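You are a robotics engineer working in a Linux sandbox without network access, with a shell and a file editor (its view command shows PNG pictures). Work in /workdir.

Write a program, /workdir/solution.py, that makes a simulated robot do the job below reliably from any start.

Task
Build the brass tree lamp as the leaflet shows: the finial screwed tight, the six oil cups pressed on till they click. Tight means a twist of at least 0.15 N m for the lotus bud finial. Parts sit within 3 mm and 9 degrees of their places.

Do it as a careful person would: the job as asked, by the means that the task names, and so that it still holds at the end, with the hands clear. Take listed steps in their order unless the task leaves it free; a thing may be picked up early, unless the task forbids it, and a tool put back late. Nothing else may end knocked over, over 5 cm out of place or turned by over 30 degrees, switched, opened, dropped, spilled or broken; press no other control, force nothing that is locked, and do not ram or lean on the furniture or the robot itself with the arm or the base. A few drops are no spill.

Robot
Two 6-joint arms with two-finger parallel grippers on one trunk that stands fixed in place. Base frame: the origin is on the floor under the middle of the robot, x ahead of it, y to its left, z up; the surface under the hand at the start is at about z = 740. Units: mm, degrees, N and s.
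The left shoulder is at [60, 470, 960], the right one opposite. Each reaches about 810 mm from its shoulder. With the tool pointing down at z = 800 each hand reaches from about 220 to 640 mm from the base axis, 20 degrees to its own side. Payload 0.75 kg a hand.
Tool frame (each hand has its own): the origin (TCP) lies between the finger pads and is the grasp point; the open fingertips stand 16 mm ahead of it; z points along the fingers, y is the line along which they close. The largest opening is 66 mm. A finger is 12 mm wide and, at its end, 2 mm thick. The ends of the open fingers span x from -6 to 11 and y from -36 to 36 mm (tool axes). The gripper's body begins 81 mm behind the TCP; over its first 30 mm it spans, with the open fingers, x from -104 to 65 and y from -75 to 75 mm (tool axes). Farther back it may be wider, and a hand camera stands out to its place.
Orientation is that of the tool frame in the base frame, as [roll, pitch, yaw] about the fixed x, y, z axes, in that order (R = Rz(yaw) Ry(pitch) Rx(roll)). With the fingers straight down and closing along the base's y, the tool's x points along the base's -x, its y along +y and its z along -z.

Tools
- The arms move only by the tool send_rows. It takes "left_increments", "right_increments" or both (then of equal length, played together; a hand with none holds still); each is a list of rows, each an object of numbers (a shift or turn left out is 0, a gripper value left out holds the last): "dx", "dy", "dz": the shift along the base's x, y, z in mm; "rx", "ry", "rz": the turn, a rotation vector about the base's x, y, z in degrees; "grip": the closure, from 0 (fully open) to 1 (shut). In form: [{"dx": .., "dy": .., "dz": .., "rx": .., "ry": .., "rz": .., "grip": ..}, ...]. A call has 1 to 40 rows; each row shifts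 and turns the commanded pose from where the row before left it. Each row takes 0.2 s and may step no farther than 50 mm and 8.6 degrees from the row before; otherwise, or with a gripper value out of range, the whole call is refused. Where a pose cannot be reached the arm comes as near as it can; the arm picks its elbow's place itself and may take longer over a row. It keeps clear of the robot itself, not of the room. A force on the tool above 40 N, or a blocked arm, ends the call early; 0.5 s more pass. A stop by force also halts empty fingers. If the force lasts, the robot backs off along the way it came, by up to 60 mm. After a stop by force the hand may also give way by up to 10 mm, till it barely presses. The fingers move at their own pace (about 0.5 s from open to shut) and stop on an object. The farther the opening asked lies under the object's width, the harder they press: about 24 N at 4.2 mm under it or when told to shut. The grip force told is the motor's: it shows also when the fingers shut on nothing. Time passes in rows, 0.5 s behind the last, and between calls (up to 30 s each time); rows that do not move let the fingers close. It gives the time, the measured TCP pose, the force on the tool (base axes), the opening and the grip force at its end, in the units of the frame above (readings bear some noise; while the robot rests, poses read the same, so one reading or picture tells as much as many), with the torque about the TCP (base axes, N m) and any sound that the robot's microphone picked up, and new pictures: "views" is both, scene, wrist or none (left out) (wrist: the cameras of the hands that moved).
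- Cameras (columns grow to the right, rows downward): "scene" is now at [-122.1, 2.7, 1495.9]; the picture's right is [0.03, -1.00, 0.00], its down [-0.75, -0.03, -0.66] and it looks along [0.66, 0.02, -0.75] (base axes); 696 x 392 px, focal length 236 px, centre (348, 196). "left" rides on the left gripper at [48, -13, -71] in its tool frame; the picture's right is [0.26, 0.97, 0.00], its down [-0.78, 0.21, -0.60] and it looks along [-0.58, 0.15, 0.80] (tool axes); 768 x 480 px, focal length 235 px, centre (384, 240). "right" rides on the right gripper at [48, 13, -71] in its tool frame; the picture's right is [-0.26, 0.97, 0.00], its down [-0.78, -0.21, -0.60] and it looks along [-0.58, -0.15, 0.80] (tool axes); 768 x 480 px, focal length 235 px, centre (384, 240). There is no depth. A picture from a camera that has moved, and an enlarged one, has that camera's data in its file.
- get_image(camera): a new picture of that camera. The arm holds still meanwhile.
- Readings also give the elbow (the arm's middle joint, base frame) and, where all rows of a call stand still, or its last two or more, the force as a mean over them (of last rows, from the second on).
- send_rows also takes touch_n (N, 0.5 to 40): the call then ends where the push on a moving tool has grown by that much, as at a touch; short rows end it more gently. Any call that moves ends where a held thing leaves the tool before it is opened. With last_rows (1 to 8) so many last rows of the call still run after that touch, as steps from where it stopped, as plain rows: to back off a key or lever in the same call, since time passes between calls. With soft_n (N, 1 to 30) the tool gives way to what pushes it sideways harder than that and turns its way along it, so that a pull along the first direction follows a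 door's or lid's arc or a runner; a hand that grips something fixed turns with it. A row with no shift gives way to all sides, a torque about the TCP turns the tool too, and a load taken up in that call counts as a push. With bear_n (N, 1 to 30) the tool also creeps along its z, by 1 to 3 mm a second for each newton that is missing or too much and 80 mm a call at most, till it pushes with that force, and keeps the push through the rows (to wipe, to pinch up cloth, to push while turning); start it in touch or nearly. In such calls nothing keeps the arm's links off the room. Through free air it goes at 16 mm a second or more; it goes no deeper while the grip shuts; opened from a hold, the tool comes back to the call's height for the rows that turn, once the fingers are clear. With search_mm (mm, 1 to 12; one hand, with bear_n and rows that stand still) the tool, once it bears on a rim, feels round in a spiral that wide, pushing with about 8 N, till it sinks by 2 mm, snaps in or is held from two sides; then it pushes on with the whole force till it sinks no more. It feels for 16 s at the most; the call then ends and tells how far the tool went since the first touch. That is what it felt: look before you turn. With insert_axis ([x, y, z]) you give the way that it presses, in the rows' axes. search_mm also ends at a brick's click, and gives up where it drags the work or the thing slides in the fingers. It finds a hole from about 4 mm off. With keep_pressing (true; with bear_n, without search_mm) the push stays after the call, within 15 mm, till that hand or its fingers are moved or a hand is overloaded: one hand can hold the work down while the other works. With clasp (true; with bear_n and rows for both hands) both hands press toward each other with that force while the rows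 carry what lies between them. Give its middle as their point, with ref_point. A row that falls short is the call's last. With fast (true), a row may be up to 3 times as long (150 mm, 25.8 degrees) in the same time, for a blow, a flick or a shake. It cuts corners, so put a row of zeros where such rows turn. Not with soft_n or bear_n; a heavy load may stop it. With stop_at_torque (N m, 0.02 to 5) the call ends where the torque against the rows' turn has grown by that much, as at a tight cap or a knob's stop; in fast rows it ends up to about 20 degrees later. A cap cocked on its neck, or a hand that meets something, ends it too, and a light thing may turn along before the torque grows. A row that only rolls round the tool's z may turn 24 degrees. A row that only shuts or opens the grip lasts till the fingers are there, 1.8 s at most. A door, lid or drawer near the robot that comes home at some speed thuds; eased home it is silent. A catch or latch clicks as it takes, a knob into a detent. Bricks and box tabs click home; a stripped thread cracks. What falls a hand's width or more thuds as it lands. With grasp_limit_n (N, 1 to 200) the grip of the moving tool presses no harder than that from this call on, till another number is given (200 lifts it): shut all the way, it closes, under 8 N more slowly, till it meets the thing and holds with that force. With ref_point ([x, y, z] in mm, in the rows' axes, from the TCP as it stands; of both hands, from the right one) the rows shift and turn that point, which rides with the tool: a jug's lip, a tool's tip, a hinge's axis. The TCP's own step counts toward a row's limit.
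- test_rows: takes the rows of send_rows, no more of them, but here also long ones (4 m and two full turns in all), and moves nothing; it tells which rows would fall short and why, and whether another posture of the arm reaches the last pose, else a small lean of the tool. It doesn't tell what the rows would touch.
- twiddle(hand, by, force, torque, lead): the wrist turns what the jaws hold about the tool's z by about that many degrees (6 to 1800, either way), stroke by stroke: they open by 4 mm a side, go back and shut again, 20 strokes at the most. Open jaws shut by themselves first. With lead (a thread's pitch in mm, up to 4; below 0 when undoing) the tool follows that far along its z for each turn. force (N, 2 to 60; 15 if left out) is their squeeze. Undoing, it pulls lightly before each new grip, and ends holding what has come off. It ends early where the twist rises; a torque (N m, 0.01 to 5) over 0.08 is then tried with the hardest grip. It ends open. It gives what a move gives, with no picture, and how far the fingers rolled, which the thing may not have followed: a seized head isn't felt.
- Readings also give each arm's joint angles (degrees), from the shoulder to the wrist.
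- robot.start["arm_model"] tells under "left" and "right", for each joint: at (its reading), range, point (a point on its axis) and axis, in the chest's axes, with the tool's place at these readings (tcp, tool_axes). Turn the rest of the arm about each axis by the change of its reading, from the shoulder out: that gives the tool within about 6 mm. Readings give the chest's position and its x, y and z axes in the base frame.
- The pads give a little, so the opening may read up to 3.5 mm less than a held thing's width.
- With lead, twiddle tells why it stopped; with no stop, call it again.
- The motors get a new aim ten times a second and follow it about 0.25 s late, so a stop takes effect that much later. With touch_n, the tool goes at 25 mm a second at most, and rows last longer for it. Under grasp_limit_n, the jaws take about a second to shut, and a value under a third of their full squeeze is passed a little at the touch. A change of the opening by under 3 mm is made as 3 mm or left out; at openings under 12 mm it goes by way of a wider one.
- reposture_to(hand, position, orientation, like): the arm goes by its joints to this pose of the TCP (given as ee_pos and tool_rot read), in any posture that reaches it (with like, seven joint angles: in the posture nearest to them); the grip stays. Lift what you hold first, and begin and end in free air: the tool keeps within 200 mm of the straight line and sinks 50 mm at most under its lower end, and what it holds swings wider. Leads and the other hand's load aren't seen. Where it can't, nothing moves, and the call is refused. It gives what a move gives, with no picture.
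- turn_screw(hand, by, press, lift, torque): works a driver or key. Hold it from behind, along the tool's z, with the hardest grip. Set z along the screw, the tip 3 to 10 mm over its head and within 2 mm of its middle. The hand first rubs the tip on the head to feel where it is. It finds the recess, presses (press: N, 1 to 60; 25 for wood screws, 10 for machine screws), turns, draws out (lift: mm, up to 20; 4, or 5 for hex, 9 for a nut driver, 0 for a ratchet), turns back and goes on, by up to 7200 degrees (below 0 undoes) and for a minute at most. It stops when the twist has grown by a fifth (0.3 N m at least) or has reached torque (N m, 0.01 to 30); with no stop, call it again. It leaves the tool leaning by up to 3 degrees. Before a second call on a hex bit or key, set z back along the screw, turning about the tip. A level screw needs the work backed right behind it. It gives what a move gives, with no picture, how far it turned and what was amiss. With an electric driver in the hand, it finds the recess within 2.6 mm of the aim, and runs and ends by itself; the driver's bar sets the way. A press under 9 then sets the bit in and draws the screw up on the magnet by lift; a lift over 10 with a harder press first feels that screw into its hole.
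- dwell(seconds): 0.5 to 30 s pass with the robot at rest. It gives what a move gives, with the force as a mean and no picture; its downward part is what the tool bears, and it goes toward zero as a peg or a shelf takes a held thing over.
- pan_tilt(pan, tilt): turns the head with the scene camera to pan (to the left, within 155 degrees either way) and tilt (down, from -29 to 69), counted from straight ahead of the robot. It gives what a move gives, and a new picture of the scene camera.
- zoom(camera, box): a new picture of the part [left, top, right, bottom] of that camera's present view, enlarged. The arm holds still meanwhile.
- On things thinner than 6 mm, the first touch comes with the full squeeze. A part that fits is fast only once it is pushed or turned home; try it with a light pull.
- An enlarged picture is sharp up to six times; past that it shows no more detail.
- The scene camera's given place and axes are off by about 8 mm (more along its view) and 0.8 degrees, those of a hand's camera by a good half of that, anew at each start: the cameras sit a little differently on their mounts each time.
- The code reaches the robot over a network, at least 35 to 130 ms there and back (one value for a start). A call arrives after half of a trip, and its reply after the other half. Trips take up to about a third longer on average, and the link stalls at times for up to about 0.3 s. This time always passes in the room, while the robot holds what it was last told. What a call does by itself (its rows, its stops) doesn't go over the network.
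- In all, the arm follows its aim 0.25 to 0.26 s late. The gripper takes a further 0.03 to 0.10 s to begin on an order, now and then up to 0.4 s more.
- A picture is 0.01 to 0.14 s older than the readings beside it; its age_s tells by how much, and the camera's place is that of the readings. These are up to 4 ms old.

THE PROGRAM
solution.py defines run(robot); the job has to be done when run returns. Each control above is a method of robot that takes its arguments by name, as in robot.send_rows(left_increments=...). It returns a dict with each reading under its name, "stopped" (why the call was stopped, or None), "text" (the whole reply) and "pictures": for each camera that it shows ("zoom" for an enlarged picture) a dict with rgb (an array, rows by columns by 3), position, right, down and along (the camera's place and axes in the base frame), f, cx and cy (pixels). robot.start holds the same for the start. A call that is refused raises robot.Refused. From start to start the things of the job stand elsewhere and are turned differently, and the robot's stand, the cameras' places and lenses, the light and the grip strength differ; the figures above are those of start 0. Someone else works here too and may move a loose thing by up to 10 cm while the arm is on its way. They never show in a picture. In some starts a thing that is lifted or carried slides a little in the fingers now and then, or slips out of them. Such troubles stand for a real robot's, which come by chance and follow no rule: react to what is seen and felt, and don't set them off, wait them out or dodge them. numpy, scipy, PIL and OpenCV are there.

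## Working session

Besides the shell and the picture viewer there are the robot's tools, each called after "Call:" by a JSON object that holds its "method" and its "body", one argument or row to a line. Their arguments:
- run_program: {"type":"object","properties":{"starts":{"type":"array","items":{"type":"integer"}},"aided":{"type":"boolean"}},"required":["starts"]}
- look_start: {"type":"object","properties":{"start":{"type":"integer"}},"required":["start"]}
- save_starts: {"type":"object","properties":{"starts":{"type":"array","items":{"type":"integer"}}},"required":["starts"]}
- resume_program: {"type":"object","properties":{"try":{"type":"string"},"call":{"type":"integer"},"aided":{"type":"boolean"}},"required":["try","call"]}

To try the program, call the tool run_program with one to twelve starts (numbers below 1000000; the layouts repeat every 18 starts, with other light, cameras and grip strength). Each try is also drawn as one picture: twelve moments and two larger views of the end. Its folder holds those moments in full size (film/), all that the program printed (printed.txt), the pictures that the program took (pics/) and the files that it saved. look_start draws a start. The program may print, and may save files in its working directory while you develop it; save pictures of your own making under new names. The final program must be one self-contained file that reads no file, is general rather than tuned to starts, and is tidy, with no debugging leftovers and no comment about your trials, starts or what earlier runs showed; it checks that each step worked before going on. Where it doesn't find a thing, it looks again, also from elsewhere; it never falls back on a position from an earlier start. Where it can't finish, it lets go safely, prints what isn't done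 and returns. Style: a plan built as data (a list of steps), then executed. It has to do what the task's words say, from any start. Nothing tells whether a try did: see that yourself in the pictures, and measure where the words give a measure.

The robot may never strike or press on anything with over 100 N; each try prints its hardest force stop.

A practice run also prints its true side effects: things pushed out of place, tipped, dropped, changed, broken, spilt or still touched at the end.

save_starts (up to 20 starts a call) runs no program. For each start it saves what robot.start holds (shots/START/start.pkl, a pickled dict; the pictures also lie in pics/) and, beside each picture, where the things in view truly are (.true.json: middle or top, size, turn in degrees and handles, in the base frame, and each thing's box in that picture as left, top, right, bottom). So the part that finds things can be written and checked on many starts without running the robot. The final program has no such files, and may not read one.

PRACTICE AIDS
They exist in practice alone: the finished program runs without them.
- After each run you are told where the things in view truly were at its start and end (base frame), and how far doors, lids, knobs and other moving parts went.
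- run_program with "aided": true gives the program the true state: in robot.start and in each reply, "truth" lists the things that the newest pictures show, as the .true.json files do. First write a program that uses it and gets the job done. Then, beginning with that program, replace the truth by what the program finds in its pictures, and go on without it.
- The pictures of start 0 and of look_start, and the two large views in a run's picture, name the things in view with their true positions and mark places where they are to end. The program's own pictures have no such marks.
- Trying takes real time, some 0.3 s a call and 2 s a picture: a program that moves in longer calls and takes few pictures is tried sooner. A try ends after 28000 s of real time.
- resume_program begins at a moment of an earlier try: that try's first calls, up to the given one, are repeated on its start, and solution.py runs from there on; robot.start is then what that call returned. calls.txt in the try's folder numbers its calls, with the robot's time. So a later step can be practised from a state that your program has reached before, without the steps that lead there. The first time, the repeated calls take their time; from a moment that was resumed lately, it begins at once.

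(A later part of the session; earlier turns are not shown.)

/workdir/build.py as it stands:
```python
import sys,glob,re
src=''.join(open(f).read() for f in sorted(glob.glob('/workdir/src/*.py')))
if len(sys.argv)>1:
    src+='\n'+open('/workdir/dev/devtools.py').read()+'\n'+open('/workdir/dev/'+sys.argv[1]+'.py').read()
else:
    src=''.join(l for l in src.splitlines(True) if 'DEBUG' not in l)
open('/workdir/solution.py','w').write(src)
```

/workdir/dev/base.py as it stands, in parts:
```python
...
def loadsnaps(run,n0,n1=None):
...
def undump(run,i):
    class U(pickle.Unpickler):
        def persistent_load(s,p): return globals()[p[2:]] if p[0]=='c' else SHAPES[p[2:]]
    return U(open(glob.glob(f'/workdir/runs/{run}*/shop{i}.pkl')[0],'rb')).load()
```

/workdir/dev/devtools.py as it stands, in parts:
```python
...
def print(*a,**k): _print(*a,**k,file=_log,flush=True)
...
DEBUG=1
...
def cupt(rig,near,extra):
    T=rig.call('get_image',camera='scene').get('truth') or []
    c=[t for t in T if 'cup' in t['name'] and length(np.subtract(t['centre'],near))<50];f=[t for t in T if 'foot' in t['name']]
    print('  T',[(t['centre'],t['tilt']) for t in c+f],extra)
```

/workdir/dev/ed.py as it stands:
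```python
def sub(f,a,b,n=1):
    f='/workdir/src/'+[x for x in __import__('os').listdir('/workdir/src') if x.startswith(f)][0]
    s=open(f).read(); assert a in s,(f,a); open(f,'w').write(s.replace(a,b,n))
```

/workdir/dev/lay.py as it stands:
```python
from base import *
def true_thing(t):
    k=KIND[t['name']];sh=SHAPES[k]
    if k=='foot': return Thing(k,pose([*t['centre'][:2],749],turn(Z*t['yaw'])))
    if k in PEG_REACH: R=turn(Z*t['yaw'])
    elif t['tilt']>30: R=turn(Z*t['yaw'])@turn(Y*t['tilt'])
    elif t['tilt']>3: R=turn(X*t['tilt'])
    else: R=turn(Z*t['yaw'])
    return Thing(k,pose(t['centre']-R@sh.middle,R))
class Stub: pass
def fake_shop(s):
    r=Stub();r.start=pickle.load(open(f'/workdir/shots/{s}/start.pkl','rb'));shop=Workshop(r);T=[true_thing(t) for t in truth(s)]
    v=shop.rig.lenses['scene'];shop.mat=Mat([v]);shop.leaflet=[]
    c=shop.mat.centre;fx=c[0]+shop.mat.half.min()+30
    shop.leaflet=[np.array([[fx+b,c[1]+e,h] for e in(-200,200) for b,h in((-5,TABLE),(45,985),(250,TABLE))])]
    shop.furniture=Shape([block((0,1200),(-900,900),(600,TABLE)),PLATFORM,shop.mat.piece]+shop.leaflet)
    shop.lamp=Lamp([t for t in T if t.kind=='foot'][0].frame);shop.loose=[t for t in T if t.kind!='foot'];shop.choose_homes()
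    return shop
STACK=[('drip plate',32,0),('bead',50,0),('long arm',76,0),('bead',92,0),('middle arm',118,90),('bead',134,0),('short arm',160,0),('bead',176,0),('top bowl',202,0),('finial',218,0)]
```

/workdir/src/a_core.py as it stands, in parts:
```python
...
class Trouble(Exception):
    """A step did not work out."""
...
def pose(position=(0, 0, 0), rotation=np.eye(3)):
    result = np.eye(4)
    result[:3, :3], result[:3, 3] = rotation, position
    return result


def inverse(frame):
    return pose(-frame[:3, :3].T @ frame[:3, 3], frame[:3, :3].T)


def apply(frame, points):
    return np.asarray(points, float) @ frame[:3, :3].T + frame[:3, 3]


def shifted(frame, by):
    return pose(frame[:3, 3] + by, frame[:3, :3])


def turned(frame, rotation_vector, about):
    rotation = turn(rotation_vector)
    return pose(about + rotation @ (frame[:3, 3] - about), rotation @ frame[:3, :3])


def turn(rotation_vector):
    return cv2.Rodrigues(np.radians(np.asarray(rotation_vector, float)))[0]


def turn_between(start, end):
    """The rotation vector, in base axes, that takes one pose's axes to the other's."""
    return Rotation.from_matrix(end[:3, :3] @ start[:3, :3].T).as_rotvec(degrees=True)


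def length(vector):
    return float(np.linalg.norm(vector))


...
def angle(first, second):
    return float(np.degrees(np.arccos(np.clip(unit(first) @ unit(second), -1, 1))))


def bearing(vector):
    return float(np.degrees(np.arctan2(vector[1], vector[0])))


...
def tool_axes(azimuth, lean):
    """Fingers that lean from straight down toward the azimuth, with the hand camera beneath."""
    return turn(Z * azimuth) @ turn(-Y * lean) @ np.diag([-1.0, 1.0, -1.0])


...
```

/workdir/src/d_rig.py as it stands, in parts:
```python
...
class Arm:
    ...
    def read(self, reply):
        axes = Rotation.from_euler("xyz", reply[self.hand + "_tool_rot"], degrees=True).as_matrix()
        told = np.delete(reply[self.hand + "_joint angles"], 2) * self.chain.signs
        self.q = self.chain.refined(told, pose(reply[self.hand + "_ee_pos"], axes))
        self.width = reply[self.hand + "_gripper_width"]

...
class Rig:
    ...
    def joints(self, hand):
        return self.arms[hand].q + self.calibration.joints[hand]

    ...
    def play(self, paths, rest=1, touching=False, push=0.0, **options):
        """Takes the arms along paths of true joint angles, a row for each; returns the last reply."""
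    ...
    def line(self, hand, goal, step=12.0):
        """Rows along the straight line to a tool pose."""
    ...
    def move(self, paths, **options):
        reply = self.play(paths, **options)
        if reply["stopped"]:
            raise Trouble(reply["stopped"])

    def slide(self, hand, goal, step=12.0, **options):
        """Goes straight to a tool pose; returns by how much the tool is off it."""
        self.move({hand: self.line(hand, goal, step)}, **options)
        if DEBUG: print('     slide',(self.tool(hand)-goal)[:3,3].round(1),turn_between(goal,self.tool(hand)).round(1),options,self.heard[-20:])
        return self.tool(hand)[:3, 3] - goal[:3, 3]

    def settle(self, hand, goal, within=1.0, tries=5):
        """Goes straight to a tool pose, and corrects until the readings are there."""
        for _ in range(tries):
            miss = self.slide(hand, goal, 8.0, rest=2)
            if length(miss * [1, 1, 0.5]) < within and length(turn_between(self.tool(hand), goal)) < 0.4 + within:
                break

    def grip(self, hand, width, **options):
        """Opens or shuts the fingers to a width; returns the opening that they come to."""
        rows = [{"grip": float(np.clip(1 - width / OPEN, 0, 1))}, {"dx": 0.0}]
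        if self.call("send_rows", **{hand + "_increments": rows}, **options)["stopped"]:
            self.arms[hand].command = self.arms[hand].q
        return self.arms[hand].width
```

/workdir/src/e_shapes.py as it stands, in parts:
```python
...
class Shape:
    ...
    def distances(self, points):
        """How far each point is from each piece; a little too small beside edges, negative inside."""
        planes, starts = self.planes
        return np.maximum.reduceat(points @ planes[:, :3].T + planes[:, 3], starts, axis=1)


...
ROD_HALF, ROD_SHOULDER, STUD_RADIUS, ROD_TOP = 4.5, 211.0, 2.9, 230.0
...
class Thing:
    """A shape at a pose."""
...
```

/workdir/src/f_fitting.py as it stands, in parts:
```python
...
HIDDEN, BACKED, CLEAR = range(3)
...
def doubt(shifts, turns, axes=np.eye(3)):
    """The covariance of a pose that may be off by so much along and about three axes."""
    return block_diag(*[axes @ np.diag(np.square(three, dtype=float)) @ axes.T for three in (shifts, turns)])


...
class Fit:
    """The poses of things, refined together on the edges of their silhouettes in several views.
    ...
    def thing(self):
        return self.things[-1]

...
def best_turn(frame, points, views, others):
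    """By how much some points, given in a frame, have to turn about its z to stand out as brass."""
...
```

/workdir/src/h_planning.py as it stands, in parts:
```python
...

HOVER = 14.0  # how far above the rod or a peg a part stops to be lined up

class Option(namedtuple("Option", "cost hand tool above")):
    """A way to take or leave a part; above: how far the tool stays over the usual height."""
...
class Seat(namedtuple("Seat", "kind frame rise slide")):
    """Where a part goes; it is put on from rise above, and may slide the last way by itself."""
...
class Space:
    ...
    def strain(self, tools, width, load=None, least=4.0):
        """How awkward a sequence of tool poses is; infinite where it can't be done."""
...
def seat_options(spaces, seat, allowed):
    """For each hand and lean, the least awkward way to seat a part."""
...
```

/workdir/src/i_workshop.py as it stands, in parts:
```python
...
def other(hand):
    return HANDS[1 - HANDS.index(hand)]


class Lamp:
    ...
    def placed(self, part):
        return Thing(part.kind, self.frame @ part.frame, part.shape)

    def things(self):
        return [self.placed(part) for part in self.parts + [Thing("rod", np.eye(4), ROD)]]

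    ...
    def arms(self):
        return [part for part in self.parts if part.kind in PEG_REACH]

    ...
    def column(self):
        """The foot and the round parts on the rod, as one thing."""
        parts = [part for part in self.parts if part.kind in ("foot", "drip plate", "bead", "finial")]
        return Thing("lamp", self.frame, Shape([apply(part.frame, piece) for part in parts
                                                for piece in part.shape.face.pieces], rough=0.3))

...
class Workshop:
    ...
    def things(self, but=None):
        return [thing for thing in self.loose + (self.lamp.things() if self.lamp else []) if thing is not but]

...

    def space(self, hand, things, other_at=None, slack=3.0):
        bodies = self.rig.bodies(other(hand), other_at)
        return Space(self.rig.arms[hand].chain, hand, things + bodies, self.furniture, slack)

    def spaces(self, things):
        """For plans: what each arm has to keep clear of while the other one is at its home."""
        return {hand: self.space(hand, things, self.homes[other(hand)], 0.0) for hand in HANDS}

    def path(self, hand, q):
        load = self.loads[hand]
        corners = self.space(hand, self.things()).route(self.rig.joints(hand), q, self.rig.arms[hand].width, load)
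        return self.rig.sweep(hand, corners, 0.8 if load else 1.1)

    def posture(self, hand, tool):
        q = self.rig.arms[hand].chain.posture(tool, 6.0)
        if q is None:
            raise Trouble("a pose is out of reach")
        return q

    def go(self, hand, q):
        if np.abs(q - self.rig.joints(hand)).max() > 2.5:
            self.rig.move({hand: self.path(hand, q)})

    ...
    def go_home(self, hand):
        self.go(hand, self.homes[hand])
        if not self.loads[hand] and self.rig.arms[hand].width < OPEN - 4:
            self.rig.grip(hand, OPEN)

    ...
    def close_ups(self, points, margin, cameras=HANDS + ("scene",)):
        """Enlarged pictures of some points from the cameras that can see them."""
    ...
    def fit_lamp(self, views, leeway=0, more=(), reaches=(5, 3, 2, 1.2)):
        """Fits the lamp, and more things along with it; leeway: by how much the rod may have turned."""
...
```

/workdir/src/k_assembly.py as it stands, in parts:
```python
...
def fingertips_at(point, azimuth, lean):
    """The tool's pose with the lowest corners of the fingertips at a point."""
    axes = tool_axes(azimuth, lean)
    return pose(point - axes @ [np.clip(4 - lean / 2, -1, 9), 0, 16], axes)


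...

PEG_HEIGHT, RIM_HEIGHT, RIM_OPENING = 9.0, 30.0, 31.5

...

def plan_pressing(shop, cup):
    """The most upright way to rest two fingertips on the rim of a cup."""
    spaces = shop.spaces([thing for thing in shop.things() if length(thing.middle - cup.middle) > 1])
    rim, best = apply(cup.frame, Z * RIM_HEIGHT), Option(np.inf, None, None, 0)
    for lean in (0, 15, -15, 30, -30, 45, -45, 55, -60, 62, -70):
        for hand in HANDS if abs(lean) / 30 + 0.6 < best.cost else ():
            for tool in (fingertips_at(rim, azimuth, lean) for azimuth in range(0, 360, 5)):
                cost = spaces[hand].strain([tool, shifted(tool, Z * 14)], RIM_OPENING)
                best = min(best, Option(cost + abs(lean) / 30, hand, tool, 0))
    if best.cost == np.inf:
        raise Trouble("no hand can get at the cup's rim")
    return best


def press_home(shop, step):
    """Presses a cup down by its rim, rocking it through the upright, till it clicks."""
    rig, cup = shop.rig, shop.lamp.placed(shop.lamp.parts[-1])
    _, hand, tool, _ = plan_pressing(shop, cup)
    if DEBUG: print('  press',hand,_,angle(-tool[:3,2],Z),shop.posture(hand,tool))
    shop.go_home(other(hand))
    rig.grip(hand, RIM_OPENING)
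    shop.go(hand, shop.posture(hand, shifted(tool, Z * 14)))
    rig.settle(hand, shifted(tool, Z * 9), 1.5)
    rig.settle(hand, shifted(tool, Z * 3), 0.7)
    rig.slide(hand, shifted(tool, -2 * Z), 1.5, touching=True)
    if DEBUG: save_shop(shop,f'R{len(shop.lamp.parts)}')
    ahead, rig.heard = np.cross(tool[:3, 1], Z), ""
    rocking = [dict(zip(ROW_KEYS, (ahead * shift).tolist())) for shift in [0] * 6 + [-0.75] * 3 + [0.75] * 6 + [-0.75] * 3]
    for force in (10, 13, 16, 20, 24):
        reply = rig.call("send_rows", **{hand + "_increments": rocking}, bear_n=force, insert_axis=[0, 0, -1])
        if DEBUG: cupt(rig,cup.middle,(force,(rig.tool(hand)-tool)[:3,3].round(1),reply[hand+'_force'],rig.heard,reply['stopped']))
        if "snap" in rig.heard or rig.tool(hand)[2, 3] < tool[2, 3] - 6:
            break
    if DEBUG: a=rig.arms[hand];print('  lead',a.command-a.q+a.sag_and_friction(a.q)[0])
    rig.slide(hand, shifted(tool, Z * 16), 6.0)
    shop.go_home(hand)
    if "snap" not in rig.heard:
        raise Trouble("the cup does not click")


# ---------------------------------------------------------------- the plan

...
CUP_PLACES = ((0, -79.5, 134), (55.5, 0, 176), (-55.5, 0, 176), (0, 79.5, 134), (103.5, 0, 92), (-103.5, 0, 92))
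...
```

View /workdir/m.png

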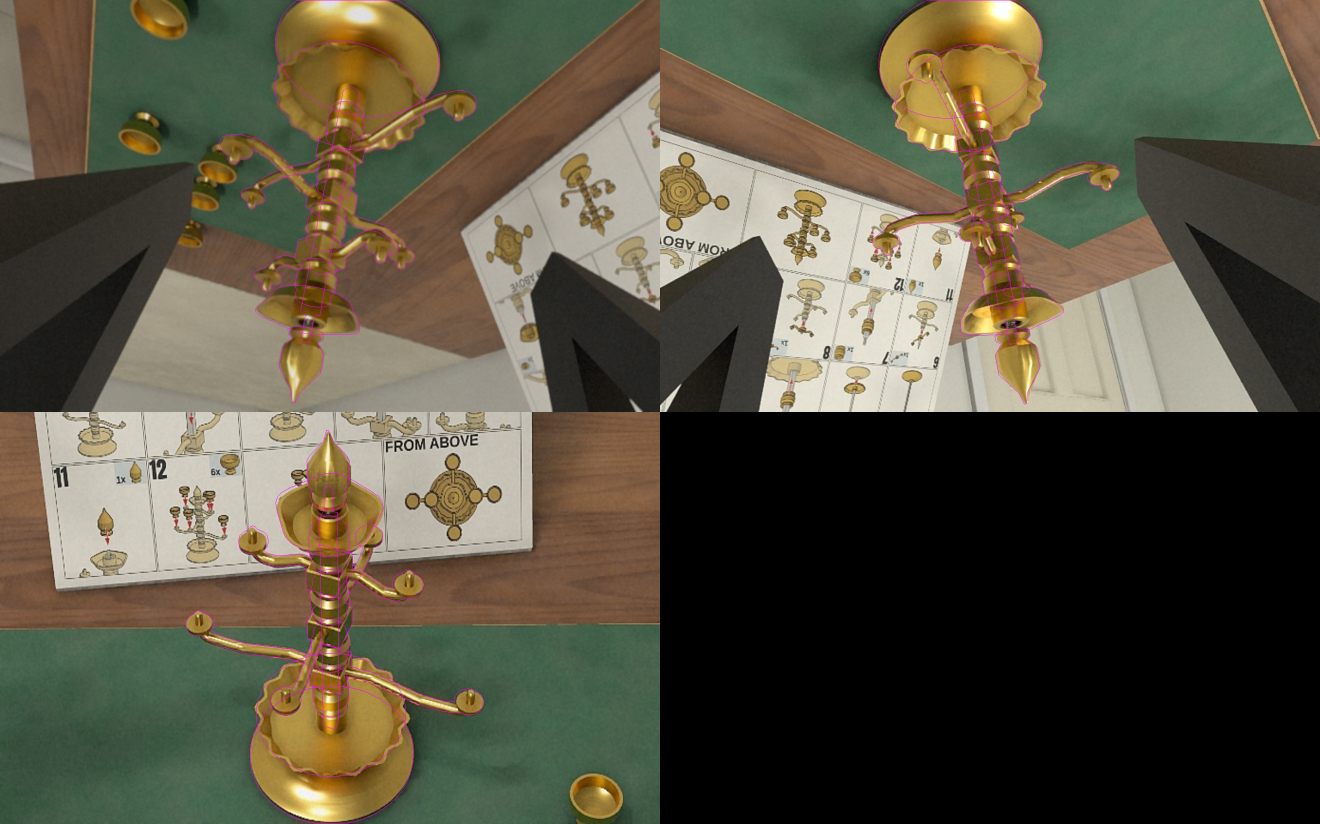

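```bash
cd /workdir && python3 - <<'E'
import sys;sys.path.insert(0,'dev')
from ed import sub
sub('i','''        lamp = self.lamp
        points = np.concatenate([arm.points() for arm in lamp.arms()])
        by = best_turn(lamp.frame, points[np.hypot(*points.T[:2]) > 40], views, self.loose + [lamp.column()])
        if abs(by) > 3:
            lamp.frame = lamp.frame @ pose(rotation=turn(Z * by))
        others''','''        lamp = self.lamp
        others''')
sub('i',"print('   arms',by,","print('   arms',")
sub('i','''        views = self.close_ups(apply(self.lamp.frame, [Z * 10, Z * ROD_TOP]), 45)
        self.fit_lamp(views, leeway, reaches=(8, 5, 3, 2, 1.2))
        if self.lamp.arms():
''','''        lamp = self.lamp
        views = self.close_ups(apply(lamp.frame, [Z * 10, Z * ROD_TOP]), 45)
        if lamp.arms():
            points = np.concatenate([arm.points() for arm in lamp.arms()])
            by = best_turn(lamp.frame, points[np.hypot(*points.T[:2]) > 40], views, self.loose + [lamp.column()])
            lamp.frame = lamp.frame @ pose(rotation=turn(Z * by * (abs(by) > 3)))
        self.fit_lamp(views, leeway, reaches=(8, 5, 3, 2, 1.2))
        if lamp.arms():
''')
E
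cd dev; cat > t34.py <<'E'
from base import *
shop=undump('029',11);shop.lamp.frame=pose([527.3,5,748.9],turn(Z*65));rng=np.random.default_rng(0)
for run,n,place in(('031',852,(0,79.5,134)),('031',860,(0,79.5,134)),('030',846,(0,-79.5,134)),('030',852,(0,-79.5,134))):
    V=loadsnaps(run,n-3,n+2)[:3];p0=shop.lamp.placed(shop.lamp.peg(place));held=V[0].things[1];print(run,[(v.n,v.camera) for v in V],p0.frame[:3,3])
    others=[t for t in shop.things() if t.shape.distances(apply(inverse(t.frame),[p0.middle])).min()>6 and length(t.middle-[389,-20,763])>9]
    for least in(CLEAR,BACKED):
      R=[]
      for d in((0,0),(3,0),(-3,0),(0,3),(0,-3),(-3,-3),(3,3)):
        peg=Thing('peg',shifted(p0.frame,[*d,0]))
        fit=Fit([(peg,doubt([3,3,1],[.01]*3)),(held,doubt([2,.7,2],[.5,2.5,.5],V[0].tools['left' if run=='031' else 'right'][:3,:3]))],V,others,(4,2.5,1.5,1,1),least=least)
        R.append((fit.things[0].frame-p0.frame)[:3,3])
      print(' ',least,fit.found.round(),fit.sought,np.round(R,1).tolist(),np.sqrt(np.diag(fit.covariance))[:3].round(1))
E
python3 t34.py
```

```text
031 [(852, 'scene'), (852, 'left'), (852, 'right')] [455.25  38.6  882.9 ]
  2 [34. 75.] [51. 79.] [[0.1, 1.5, 0.1], [0.4, 1.6, -0.0], [-0.1, 1.4, 0.2], [0.3, 2.7, -0.3], [-0.1, 0.3, 0.4], [-0.3, 0.2, 0.5], [0.5, 2.8, -0.4]] [0.7 1.7 0.9]
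  1 [108. 121.] [148. 135.] [[0.2, 1.0, 0.1], [0.3, 1.0, 0.1], [-0.0, 0.9, 0.1], [0.2, 1.1, 0.1], [0.1, 0.9, 0.1], [-0.1, 0.8, 0.2], [0.3, 1.2, 0.0]] [0.4 0.4 0.5]
031 [(860, 'scene'), (860, 'left'), (860, 'right')] [455.25  38.6  882.9 ]
  2 [22. 60.] [37. 63.] [[0.1, 1.3, 0.2], [0.3, 1.4, 0.0], [-0.1, 1.1, 0.3], [0.3, 2.5, -0.1], [-0.2, 0.0, 0.5], [-0.3, -0.2, 0.6], [0.5, 2.7, -0.3]] [0.7 1.8 0.9]
  1 [ 91. 106.] [126. 117.] [[-0.1, 0.8, 0.2], [0.1, 0.9, 0.1], [-0.2, 0.8, 0.2], [-0.0, 0.9, 0.1], [-0.1, 0.7, 0.2], [-0.2, 0.7, 0.2], [0.2, 1.0, 0.2]] [0.4 0.4 0.6]
030 [(843, 'right'), (843, 'left'), (843, 'scene')] [599.35 -28.6  882.9 ]
  2 [ 99. 145.] [132. 161.] [[-0.9, -0.9, -0.9], [-0.8, -0.9, -0.9], [-1.0, -0.9, -0.9], [-0.9, -0.7, -1.0], [-0.9, -1.0, -0.9], [-1.0, -1.0, -0.8], [-0.8, -0.7, -1.0]] [0.4 0.6 0.4]
  1 [ 99. 145.] [132. 161.] [[-0.9, -0.9, -0.9], [-0.8, -0.9, -0.9], [-1.0, -0.9, -0.9], [-0.9, -0.7, -1.0], [-0.9, -1.0, -0.9], [-1.0, -1.0, -0.8], [-0.8, -0.7, -1.0]] [0.4 0.6 0.4]Traceback (most recent call last):
  File "/workdir/dev/t34.py", line 4, in <module>
    V=loadsnaps(run,n-3,n+2)[:3];p0=shop.lamp.placed(shop.lamp.peg(place));held=V[0].things[1];print(run,[(v.n,v.camera) for v in V],p0.frame[:3,3])
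                                                                                ~^^^
IndexError: list index out of range
```

```bash
cd /workdir && python3 build.py exp16
```

```text
(no output)
```

Call:
{"method": "resume_program", "body": {
  "try": "029_start5",
  "call": 820,
  "aided": true
}}

```text
start 5: the program ran to its end; ended at 1199 s after 88 calls; force stops 1, the hardest at 45 N; side effects: none; picture: runs/032_start5/film.png
truly, at the start (base frame, mm): tree lamp foot middle [529.0, 3.0, 864.0], turned -111.0 degrees; brass drip plate middle [590.0, -155.0, 758.0], turned -90.0 degrees; brass spacer bead middle [579.0, 367.0, 762.0], turned 76.0 degrees; long cross arm middle [510.0, 145.0, 761.0], turned 0.0 degrees; brass spacer bead middle [454.0, 306.0, 762.0], turned -139.0 degrees; middle cross arm middle [525.0, 215.0, 761.0], turned 0.0 degrees; brass spacer bead middle [497.0, 360.0, 762.0], turned -101.0 degrees; short cross arm middle [605.0, 294.0, 761.0], turned 179.0 degrees; brass spacer bead middle [349.0, 269.0, 762.0], turned 77.0 degrees; brass top bowl middle [584.0, -285.0, 757.0], turned 18.0 degrees; lotus bud finial middle [584.0, -368.0, 762.0], turned -72.0 degrees; brass oil cup middle [416.0, -393.0, 755.0], turned 0.0 degrees; brass oil cup middle [466.0, -262.0, 762.0], turned 42.0 degrees; brass oil cup middle [473.0, -402.0, 754.0], turned -101.0 degrees; brass oil cup middle [468.0, -189.0, 762.0], turned -30.0 degrees; brass oil cup middle [389.0, -17.0, 762.0], turned -154.0 degrees
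truly, at the end (base frame, mm): tree lamp foot middle [528.0, 4.0, 864.0], turned -115.0 degrees; brass drip plate middle [528.0, 4.0, 790.0], turned 13.0 degrees; brass spacer bead middle [527.0, 5.0, 896.0], turned -18.0 degrees; long cross arm middle [528.0, 4.0, 837.0], turned 64.0 degrees; brass spacer bead middle [528.0, 5.0, 812.0], turned -29.0 degrees; middle cross arm middle [528.0, 5.0, 879.0], turned -27.0 degrees; brass spacer bead middle [527.0, 5.0, 938.0], turned -2.0 degrees; short cross arm middle [528.0, 5.0, 921.0], turned -117.0 degrees; brass spacer bead middle [529.0, 4.0, 854.0], turned 116.0 degrees; brass top bowl middle [528.0, 5.0, 959.0], turned 81.0 degrees; lotus bud finial middle [528.0, 4.0, 990.0], turned 126.0 degrees; brass oil cup middle [416.0, -393.0, 755.0], turned 0.0 degrees; brass oil cup middle [467.0, -262.0, 762.0], turned 42.0 degrees; brass oil cup middle [473.0, -402.0, 754.0], turned -101.0 degrees; brass oil cup middle [469.0, -189.0, 762.0], turned -30.0 degrees; brass oil cup middle [457.0, 40.0, 896.0], turned -166.0 degrees
```

```bash
cd /workdir; ./lg 032 220 | grep -v "closely\|gripped\|choose" | tail -42
```

```text
 slide [-0.4 -0.3 -1.4] [ 0. 0. -0.] {'rest': 0} 
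 slide [ 1.7 0.4 -1.5] [-0.1 -0.1 0.2] {} 
 slide [-0.4 1.1 0.9] [-0.1 -0.3 -0.1] {'rest': 2} 
 sight ['left', 'right', 'scene'] [112. 156.] [153. 176.] [-0.5 -0.4 -0.1 -0. 0. 0. 0.1 -0.8 -1. -0.3 -0.2 0. ] [0.4 0.4 0.5 0. 0. 0. 0.5 0.4 0.5 0.6 0.8 0.5]
 slide [-0.6 0.8 -0.6] [ 0.1 0.1 -0. ] {'rest': 2} 
 slide [ 0.6 -0.5 -0. ] [0. 0. 0.1] {'rest': 2} 
 slide [ 0.2 -0.5 -0.2] [ 0.1 -0. -0.1] {'rest': 2} 
 sight ['left', 'right', 'scene'] [ 90. 129.] [117. 144.] [-0.3 -0.2 0.1 -0. -0. 0. -0.1 -0.3 -0.1 0.1 0.1 0. ] [0.5 0.4 0.6 0. 0. 0. 0.5 0.4 0.5 0.7 0.8 0.5]
 slide [-0.5 0.2 -0.5] [0.2 0.2 0.2] {'rest': 2} 
 slide [-0.2 0.6 -1.6] [-0. -0.1 0.1] {'touching': True, 'rest': 2} 
 T [([456.0, 41.0, 901.0], 0), ([527.0, 5.0, 864.0], 0)] (6, ([-0.2, 0.6, 4.4]))
 slide [ 0.1 -0.1 1. ] [-0.1 -0.2 0.1] {'touching': True, 'rest': 2} 
 T [([456.0, 40.0, 900.0], 1), ([527.0, 5.0, 864.0], 0)] (2, ([ 0.2, -0.1, 3. ]))
 slide [ 0.2 -0.3 1.9] [-0.2 -0.2 0. ] {'touching': True, 'rest': 2} 
 T [([456.0, 40.0, 898.0], 1), ([527.0, 5.0, 864.0], 0)] (-1, ([ 0.3, -0.5, 0.9]))
 slide [0.3 0.4 0.9] [-0.1 0.1 -0.1] {} 
5.328750768190243 left 260
 slide [-0.2 -1.5 11.4] [-1.1 -0.1 0.3] {'rest': 2} 
 slide [-0.1 -1.8 11.1] [-1.2 -0.2 0.3] {'rest': 2} 
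 slide [ 0.5 -2.3 10.5] [-0.9 -0.4 0. ] {'rest': 2} snap
 slide [ 0.6 -2.4 10.4] [-1.1 -0.2 0.2] {'rest': 2} snap
 slide [ 0.7 -2.3 10.3] [-1.1 -0.2 0.2] {'rest': 2} snap
 slide [ 0.8 -2.3 13.2] [-1.1 -0.2 0.2] {'touching': True, 'rest': 2} snap
 slide [ 1. -2.4 15.2] [-1.2 -0.3 0.1] {'touching': True, 'rest': 2} snap
 slide [ 1.2 -2.4 17. ] [-1.3 -0.3 0.1] {'touching': True, 'rest': 2} snap
 slide [ 1.3 -2.4 18.9] [-1.3 -0.2 0.2] {'touching': True, 'rest': 2} snap
 slide [ 1.5 -2.5 20.9] [-1.5 -0.2 0.2] {'touching': True, 'rest': 2} snap
 T [([456.0, 40.0, 896.0], 1), ([528.0, 4.0, 864.0], 0)] ((76,), 77.5, ([ 8.8, -2.1, -2.1]), [-5.4, 1.3, 35.7], 'snap', None)
 T [([456.0, 40.0, 896.0], 0), ([528.0, 4.0, 864.0], 0)] ((80,), 80.8, ([ 8.9, -2.2, -1.8]), [-6.6, 2.1, 31.8], 'snap', None)
 T [([456.0, 40.0, 896.0], 0), ([528.0, 4.0, 864.0], 0)] ((84,), 84.4, ([ 9.7, -2. , -1.3]), [-9.5, 5.3, 31.7], 'snap', None)
 T [([456.0, 40.0, 896.0], 0), ([528.0, 4.0, 864.0], 0)] ((88,), 88.5, ([10.3, -2.5, -1.2]), [-9.5, 8.6, 33.7], 'snap', None)
 T [([457.0, 40.0, 896.0], 0), ([528.0, 4.0, 864.0], 0)] ((84,), 86.4, ([10.9, -2.1, -1.8]), [-1.8, 2.1, 1.9], 'snap', 'stopped in row 4 (left hand): the force on the tool passed its limit at 45 N (the readings are from 
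 T [([457.0, 40.0, 896.0], 0), ([528.0, 4.0, 864.0], 0)] ((80,), 81.3, ([10.1, -2.9, -1.9]), [-0.3, 0.7, 6.6], 'snap', None)
 T [([457.0, 40.0, 896.0], 0), ([528.0, 4.0, 864.0], 0)] ((76,), 77.6, ([ 9.8, -2.8, -2.1]), [-1.3, 1.1, 7.4], 'snap', None)
 T [([457.0, 40.0, 896.0], 0), ([528.0, 4.0, 864.0], 0)] ((72,), 74.2, ([10.6, -2.5, -1.9]), [0.1, -1.5, 10.2], 'snap', None)
 T [([457.0, 40.0, 896.0], 0), ([528.0, 4.0, 864.0], 0)] ((68,), 70.1, ([11.4, -2.2, -1.8]), [-1.9, -0.9, 9.7], 'snap', None)
 T [([457.0, 40.0, 896.0], 0), ([528.0, 4.0, 864.0], 0)] ((64,), 66.6, ([12.4, -1.9, -1.6]), [-3.1, -1.1, 12.8], 'snap', None)
 T [([457.0, 40.0, 896.0], 0), ([528.0, 4.0, 864.0], 0)] ((68,), 69.6, ([11.9, -1.7, -1.3]), [0.3, -2.1, 6.9], 'snap', None)
 T [([457.0, 40.0, 896.0], 0), ([528.0, 4.0, 864.0], 0)] ((72,), 73.1, ([10.9, -2. , -1.8]), [-1.8, -0.3, 6.0], 'snap', None)
 T [([457.0, 40.0, 896.0], 0), ([528.0, 4.0, 864.0], 0)] ((76,), 77.4, ([10.2, -2.6, -2.2]), [-0.8, -1.5, 6.1], 'snap', None)
 T [([457.0, 40.0, 896.0], 0), ([528.0, 4.0, 864.0], 0)] ((14, 70), 71.6, ([11.1, -0.6, -1.3]), [0.1, -4.6, 11.1], 'snap', None)
 slide [ 3.1 -0.6 15.3] [-1.6 -1.8 -0.1] {} snap
```

```bash
cd /workdir && python3 - <<'E'
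import sys,re;sys.path.insert(0,'dev')
from ed import sub
s=open('src/k_assembly.py').read()
a=s.index('def plan_pressing');b=s.index('# ---------------------------------------------------------------- the plan')
s=s[:a]+'''def plan_pressing(shop, cup):
    """The best way to lay the edges of both fingers level across the rim of a cup."""
    spaces = shop.spaces([thing for thing in shop.things() if length(thing.middle - cup.middle) > 1])
    rim = apply(cup.frame, Z * cup.shape.height)
    for lean in (FLAT_LEAN, FLAT_LEAN - 4, FLAT_LEAN + 4):
        tools = [pose(rim - axes @ FINGER_EDGE, axes) for axes in (tool_axes(az, lean) for az in range(0, 360, 4))]
        best = min(Option(spaces[hand].strain([tool, shifted(tool, Z * 12)], RIM_OPENING), hand, tool, 0)
                   for hand in HANDS for tool in tools)
        if best.cost < np.inf:
            return best
    raise Trouble("no hand can get at the cup's rim")


def press_home(shop, step):
    """Presses a cup down by its rim, ever harder and rocking it through the upright, till it clicks."""
    rig, cup = shop.rig, shop.lamp.placed(shop.lamp.parts[-1])
    _, hand, tool, _ = plan_pressing(shop, cup)
    if DEBUG: print('  press',hand,_,angle(-tool[:3,2],Z),shop.posture(hand,tool))
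    shop.go_home(other(hand))
    rig.grip(hand, RIM_OPENING)
    shop.go(hand, shop.posture(hand, shifted(tool, Z * 12)))
    rig.settle(hand, shifted(tool, Z * 6), 1.5)
    rig.slide(hand, shifted(tool, -Z), 2.0, touching=True)
    rig.heard = ""
    for push, rock in ((12, 0), (20, 0), (26, 0), (26, 4), (26, -4), (34, 0), (34, 4), (34, -4)):
        rocked = turned(tool, tool[:3, 1] * rock, apply(tool, FINGER_EDGE))
        reply = rig.play({hand: rig.line(hand, rocked)}, push=push, rest=3)
        if DEBUG: cupt(rig,cup.middle,(push,rock,(rig.tool(hand)-rocked)[:3,3].round(1),turn_between(rocked,rig.tool(hand)).round(1),reply[hand+'_force'],rig.heard,reply['stopped']))
        if "snap" in rig.heard or reply["stopped"] or rig.tool(hand)[2, 3] < tool[2, 3] - 8:
            break
    rig.move({hand: [rig.joints(hand)]}, touching=True)
    rig.slide(hand, shifted(tool, Z * 14), 6.0)
    shop.go_home(hand)
    if "snap" not in rig.heard:
        raise Trouble("the cup does not click")


'''+s[b:]
open('src/k_assembly.py','w').write(s)
sub('k','PEG_HEIGHT, RIM_HEIGHT, RIM_OPENING = 9.0, 30.0, 31.5','''PEG_HEIGHT, RIM_OPENING = 9.0, 18
FLAT_LEAN, FINGER_EDGE = 80, np.array([11.5, 0, -3])  # the lean at which the fingers' edges lie level; a point of them''')
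sub('k','np.clip(4 - lean / 2, -1, 9)','np.clip(4 + lean / 2, -1, 9)')
E
cd dev; cat > t35.py <<'E'
from lay import *
def full(s,by=0):
  shop=fake_shop(s);f0=shop.lamp.frame;shop.lamp.frame=pose(f0[:3,3],turn(Z*(by+45+(bearing(f0[:3,0])-45)%90)));shop.loose=[]
  for k,h,y in STACK: shop.lamp.parts.append(Thing(k,pose(Z*h,turn(Z*y))))
  return shop
if __name__=='__main__':
 for s in map(int,sys.argv[1:]):
  shop=full(s);out=[]
  for place in CUP_PLACES:
    peg=shop.lamp.peg(place);seat=Seat('cup',shop.lamp.placed(peg).frame,9,0)
    o=seat_options(shop.spaces(shop.things()),seat,[(h,l) for h in HANDS for l in (40,60,80)])
    shop.lamp.parts.append(Thing('cup',peg.frame))
    try: p=plan_pressing(shop,shop.lamp.placed(shop.lamp.parts[-1]));p=f'{p.hand[0]}{angle(-p.tool[:3,2],Z):.0f}:{p.cost:.1f}'
    except Trouble: p='FAIL'
    out.append(''.join(f'{k[0][0]}{k[1]//10}' for k in o if place==CUP_PLACES[0])+' %.1f '%min([x.cost for x in o.values()],default=99)+p)
  print(s,shop.lamp.frame[:2,3],round(bearing(shop.lamp.frame[:3,0])),' | '.join(out),flush=True)
E
(python3 t35.py 0 1 2 3 4 5 6 7 8 > /tmp/a.txt &  python3 t35.py 9 10 11 12 13 14 15 16 17 > /tmp/b.txt; wait); cat /tmp/a.txt /tmp/b.txt
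```

```text
0 [463. 141.] 87 l4l6l8 1.6 l80:1.4 |  1.1 FAIL |  1.2 l84:5.3 |  1.0 r80:1.3 |  1.2 l80:1.4 |  1.0 l80:1.3
1 [518.  42.] 89 l8 4.9 FAIL |  1.1 FAIL |  1.2 r84:5.1 |  1.0 r80:1.3 |  1.1 l80:1.3 |  1.1 r80:1.3
2 [480.  15.] 90 l6l8r8 1.9 l80:4.0 |  1.1 FAIL |  1.2 r84:5.4 |  1.0 r80:1.3 |  1.1 l80:1.3 |  1.1 r80:1.3
3 [460.  28.] 89 l6l8r6r8 1.6 l80:2.1 |  1.1 FAIL |  1.2 r84:5.1 |  1.0 r80:1.3 |  1.2 l80:1.4 |  1.1 r80:1.3
4 [478.  24.] 90 l6l8r8 1.8 l80:2.5 |  1.1 FAIL |  1.2 r84:5.3 |  1.0 r80:1.3 |  1.1 l80:1.4 |  1.1 r80:1.3
5 [529.   3.] 69 r6r8 1.5 r80:1.5 |  1.5 FAIL |  1.1 r84:4.9 |  1.0 l80:1.3 |  1.0 l80:1.3 |  1.1 r80:1.3
6 [478. -70.] 90 r6r8 1.7 r80:1.6 |  1.1 FAIL |  1.2 r84:5.5 |  1.0 l80:1.3 |  1.1 l80:1.3 |  1.2 r80:1.4
7 [376. 115.] 108 l4l6l8 1.2 l80:1.3 |  1.1 FAIL |  1.2 r84:5.6 |  1.0 r80:1.3 |  1.3 l80:1.5 |  1.1 r80:1.3
8 [473.  13.] 90 l6l8r8 1.9 l80:2.6 |  1.1 FAIL |  1.2 r84:5.4 |  1.0 r80:1.3 |  1.1 l80:1.4 |  1.1 r80:1.3
9 [ 431. -126.] 81 r4r6r8 1.3 r80:1.3 |  1.2 FAIL |  1.2 r84:5.2 |  0.9 l80:1.3 |  1.0 l80:1.3 |  1.3 r80:1.5
10 [473. -44.] 59 r4r6r8 1.1 r80:1.3 |  1.6 FAIL |  1.1 r84:4.8 |  1.0 l80:1.3 |  1.0 l80:1.3 |  1.2 r80:1.4
11 [468.  33.] 84 l6l8r6r8 1.8 r80:2.5 |  1.1 FAIL |  1.1 r84:5.3 |  1.0 r80:1.3 |  1.2 l80:1.4 |  1.1 r80:1.3
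12 [484. -72.] 94 r6r8 2.4 r80:3.2 |  1.1 FAIL |  1.2 r84:6.0 |  1.0 l80:1.3 |  1.1 l80:1.3 |  1.2 r80:1.4
13 [462.  89.] 90 l6l8 1.9 l80:1.9 |  1.1 FAIL |  1.2 l84:5.0 |  1.0 r80:1.3 |  1.2 l80:1.4 |  1.1 r80:1.3
14 [ 479. -160.] 91 r4r6r8 1.5 r80:1.3 |  1.3 FAIL |  1.3 FAIL |  1.1 r80:1.4 |  1.0 r80:1.3 |  1.2 r80:1.4
15 [527.   1.] 90  99.0 FAIL |  1.1 FAIL |  1.2 r84:5.4 |  1.0 r80:1.3 |  1.1 l80:1.3 |  1.1 r80:1.3
16 [414.  34.] 80 l6l8r4r6r8 1.3 r80:1.3 |  1.1 FAIL |  1.1 l84:5.0 |  1.0 r80:1.3 |  1.2 l80:1.4 |  1.2 r80:1.4
17 [530. -35.] 90  99.0 FAIL |  1.2 FAIL |  1.2 r84:5.5 |  1.0 r80:1.3 |  1.0 l80:1.3 |  1.1 r80:1.3
```

```bash
cd /workdir && python3 - <<'E'
import sys,re;sys.path.insert(0,'dev')
from ed import sub
sub('k','''PEG_HEIGHT, RIM_OPENING = 9.0, 18
FLAT_LEAN, FINGER_EDGE = 80, np.array([11.5, 0, -3])''','''PEG_HEIGHT = 9.0
FLAT_LEAN, FINGER_EDGE = 80, np.array([12, 0, -6])''')
sub('k','RIM_OPENING','0',9)
sub('k','''def plan_pressing(shop, cup):
    """The best way to lay the edges of both fingers level across the rim of a cup."""
    spaces = shop.spaces([thing for thing in shop.things() if length(thing.middle - cup.middle) > 1])
    rim = apply(cup.frame, Z * cup.shape.height)
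    for lean in (FLAT_LEAN, FLAT_LEAN - 4, FLAT_LEAN + 4):
        tools = [pose(rim - axes @ FINGER_EDGE, axes) for axes in (tool_axes(az, lean) for az in range(0, 360, 4))]
        best = min(Option(spaces[hand].strain([tool, shifted(tool, Z * 12)], 0), hand, tool, 0)
                   for hand in HANDS for tool in tools)
        if best.cost < np.inf:
            return best
    raise Trouble("no hand can get at the cup's rim")
''','''def plan_pressing(spaces, cup):
    """The best way to lay the edge of the shut fingers level across the rim of a cup."""
    rim = apply(cup.frame, Z * cup.shape.height)
    tools = [pose(rim - axes @ FINGER_EDGE, axes)
             for axes in (tool_axes(azimuth, FLAT_LEAN) for azimuth in range(0, 360, 3))]
    return min(Option(spaces[hand].strain([tool, shifted(tool, Z * 12)], 0), hand, tool, 0)
               for hand in HANDS for tool in tools)
''')
sub('k','''    _, hand, tool, _ = plan_pressing(shop, cup)
    if DEBUG: print('  press',hand,_,''','''    things = [thing for thing in shop.things() if length(thing.middle - cup.middle) > 1]
    cost, hand, tool, _ = plan_pressing(shop.spaces(things, SLACK), cup)
    if cost == np.inf:
        raise Trouble("no hand can get at the cup's rim")
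    if DEBUG: print('  press',hand,cost,''')
sub('i','slack=3.0):','slack=SLACK):')
sub('i','''    def spaces(self, things):
        """For plans: what''','''    def spaces(self, things, slack=0.0):
        """What''')
sub('i','self.homes[other(hand)], 0.0)','self.homes[other(hand)], slack)')
sub('h','''HOVER = 14.0''','''SLACK = 3.0  # how far a step that is under way may eat into the margins that its plan kept
HOVER = 14.0''')
sub('h','''to look

SLACK''','''to look
SLACK''')
E
cd dev; cat > t35.py <<'E'
from lay import *
def full(s,by=0):
  shop=fake_shop(s);f0=shop.lamp.frame;shop.lamp.frame=pose(f0[:3,3],turn(Z*(by+45+(bearing(f0[:3,0])-45)%90)));shop.loose=[]
  for k,h,y in STACK: shop.lamp.parts.append(Thing(k,pose(Z*h,turn(Z*y))))
  return shop
if __name__=='__main__':
 for s in sys.argv[1:]:
  s,by=map(int,(s+',0').split(',')[:2]);shop=full(s,by);out=[]
  for place in CUP_PLACES:
    peg=shop.lamp.peg(place);seat=Seat('cup',shop.lamp.placed(peg).frame,9,0);sp=shop.spaces(shop.things())
    o=seat_options(sp,seat,[(h,l) for h in HANDS for l in (40,60,80)])
    shop.lamp.parts.append(Thing('cup',peg.frame))
    p=plan_pressing(sp,shop.lamp.placed(shop.lamp.parts[-1]));p=f'{p.hand[0]}{p.cost:.1f}'
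    out.append(''.join(f'{k[0][0]}{k[1]//10}' for k in o if place==CUP_PLACES[0])+' %.1f '%min([x.cost for x in o.values()],default=99)+p)
  print(s,shop.lamp.frame[:2,3],round(bearing(shop.lamp.frame[:3,0])),' | '.join(out),flush=True)
E
(python3 t35.py 0 1 1,12 1,-12 1,20 2 5 10 14 > /tmp/a.txt &  python3 t35.py 12 15 15,12 15,-20 17 17,-12 17,-20 17,20 > /tmp/b.txt; wait); cat /tmp/a.txt /tmp/b.txt
```

```text
0 [463. 141.] 87 l4l6l8 1.6 l1.4 |  1.1 l3.4 |  1.2 l1.8 |  1.0 r1.3 |  1.2 l1.4 |  1.0 l1.3
1 [518.  42.] 89 l8 4.9 linf |  1.1 l3.2 |  1.2 r2.1 |  1.0 r1.3 |  1.1 l1.3 |  1.1 r1.3
1 [518.  42.] 101 l6l8 1.6 l2.1 |  1.0 l3.0 |  1.4 r2.5 |  1.0 r1.3 |  1.1 l1.3 |  1.0 r1.3
1 [518.  42.] 77 r8 2.5 linf |  1.3 l3.5 |  1.1 l1.9 |  0.9 l1.3 |  1.1 l1.3 |  1.1 r1.3
1 [518.  42.] 109 l6l8 1.3 l1.3 |  1.0 l2.9 |  1.6 r2.9 |  1.0 r1.3 |  1.1 l1.4 |  1.0 r1.4
2 [480.  15.] 90 l6l8r8 1.9 linf |  1.1 l3.1 |  1.2 r2.1 |  1.0 r1.3 |  1.1 l1.3 |  1.1 r1.3
5 [529.   3.] 69 r6r8 1.5 r1.7 |  1.5 l3.4 |  1.1 r1.9 |  1.0 l1.3 |  1.0 l1.3 |  1.1 r1.3
10 [473. -44.] 59 r4r6r8 1.1 r1.3 |  1.6 l3.3 |  1.1 r1.8 |  1.0 l1.3 |  1.0 l1.3 |  1.2 r1.4
14 [ 479. -160.] 91 r4r6r8 1.5 r1.3 |  1.3 r2.7 |  1.3 r2.6 |  1.1 r1.4 |  1.0 r1.3 |  1.2 r1.4
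12 [484. -72.] 94 r6r8 2.4 r3.6 |  1.1 r2.8 |  1.2 r2.4 |  1.0 l1.3 |  1.1 l1.3 |  1.2 r1.4
15 [527.   1.] 90  99.0 linf |  1.1 l3.1 |  1.2 r2.2 |  1.0 r1.3 |  1.1 l1.3 |  1.1 r1.3
15 [527.   1.] 102 l8 2.0 linf |  1.0 l2.9 |  1.3 r2.6 |  1.0 r1.3 |  1.1 l1.3 |  1.1 r1.3
15 [527.   1.] 70 r6r8 1.5 r1.8 |  1.5 l3.4 |  1.1 r1.9 |  1.0 l1.3 |  1.0 l1.3 |  1.1 r1.3
17 [530. -35.] 90  99.0 linf |  1.2 l3.0 |  1.2 r2.3 |  1.0 r1.3 |  1.0 l1.3 |  1.1 r1.3
17 [530. -35.] 78 r6r8 1.8 r3.1 |  1.4 l3.3 |  1.1 r2.0 |  1.0 r1.3 |  1.0 l1.3 |  1.1 r1.3
17 [530. -35.] 70 r6r8 1.5 r1.4 |  1.6 l3.5 |  1.1 r1.9 |  1.0 r1.3 |  1.0 l1.4 |  1.1 r1.3
17 [530. -35.] 110 l6l8 1.7 l3.8 |  1.0 r2.7 |  1.5 r2.5 |  1.0 r1.3 |  1.1 l1.3 |  1.1 r1.3
```

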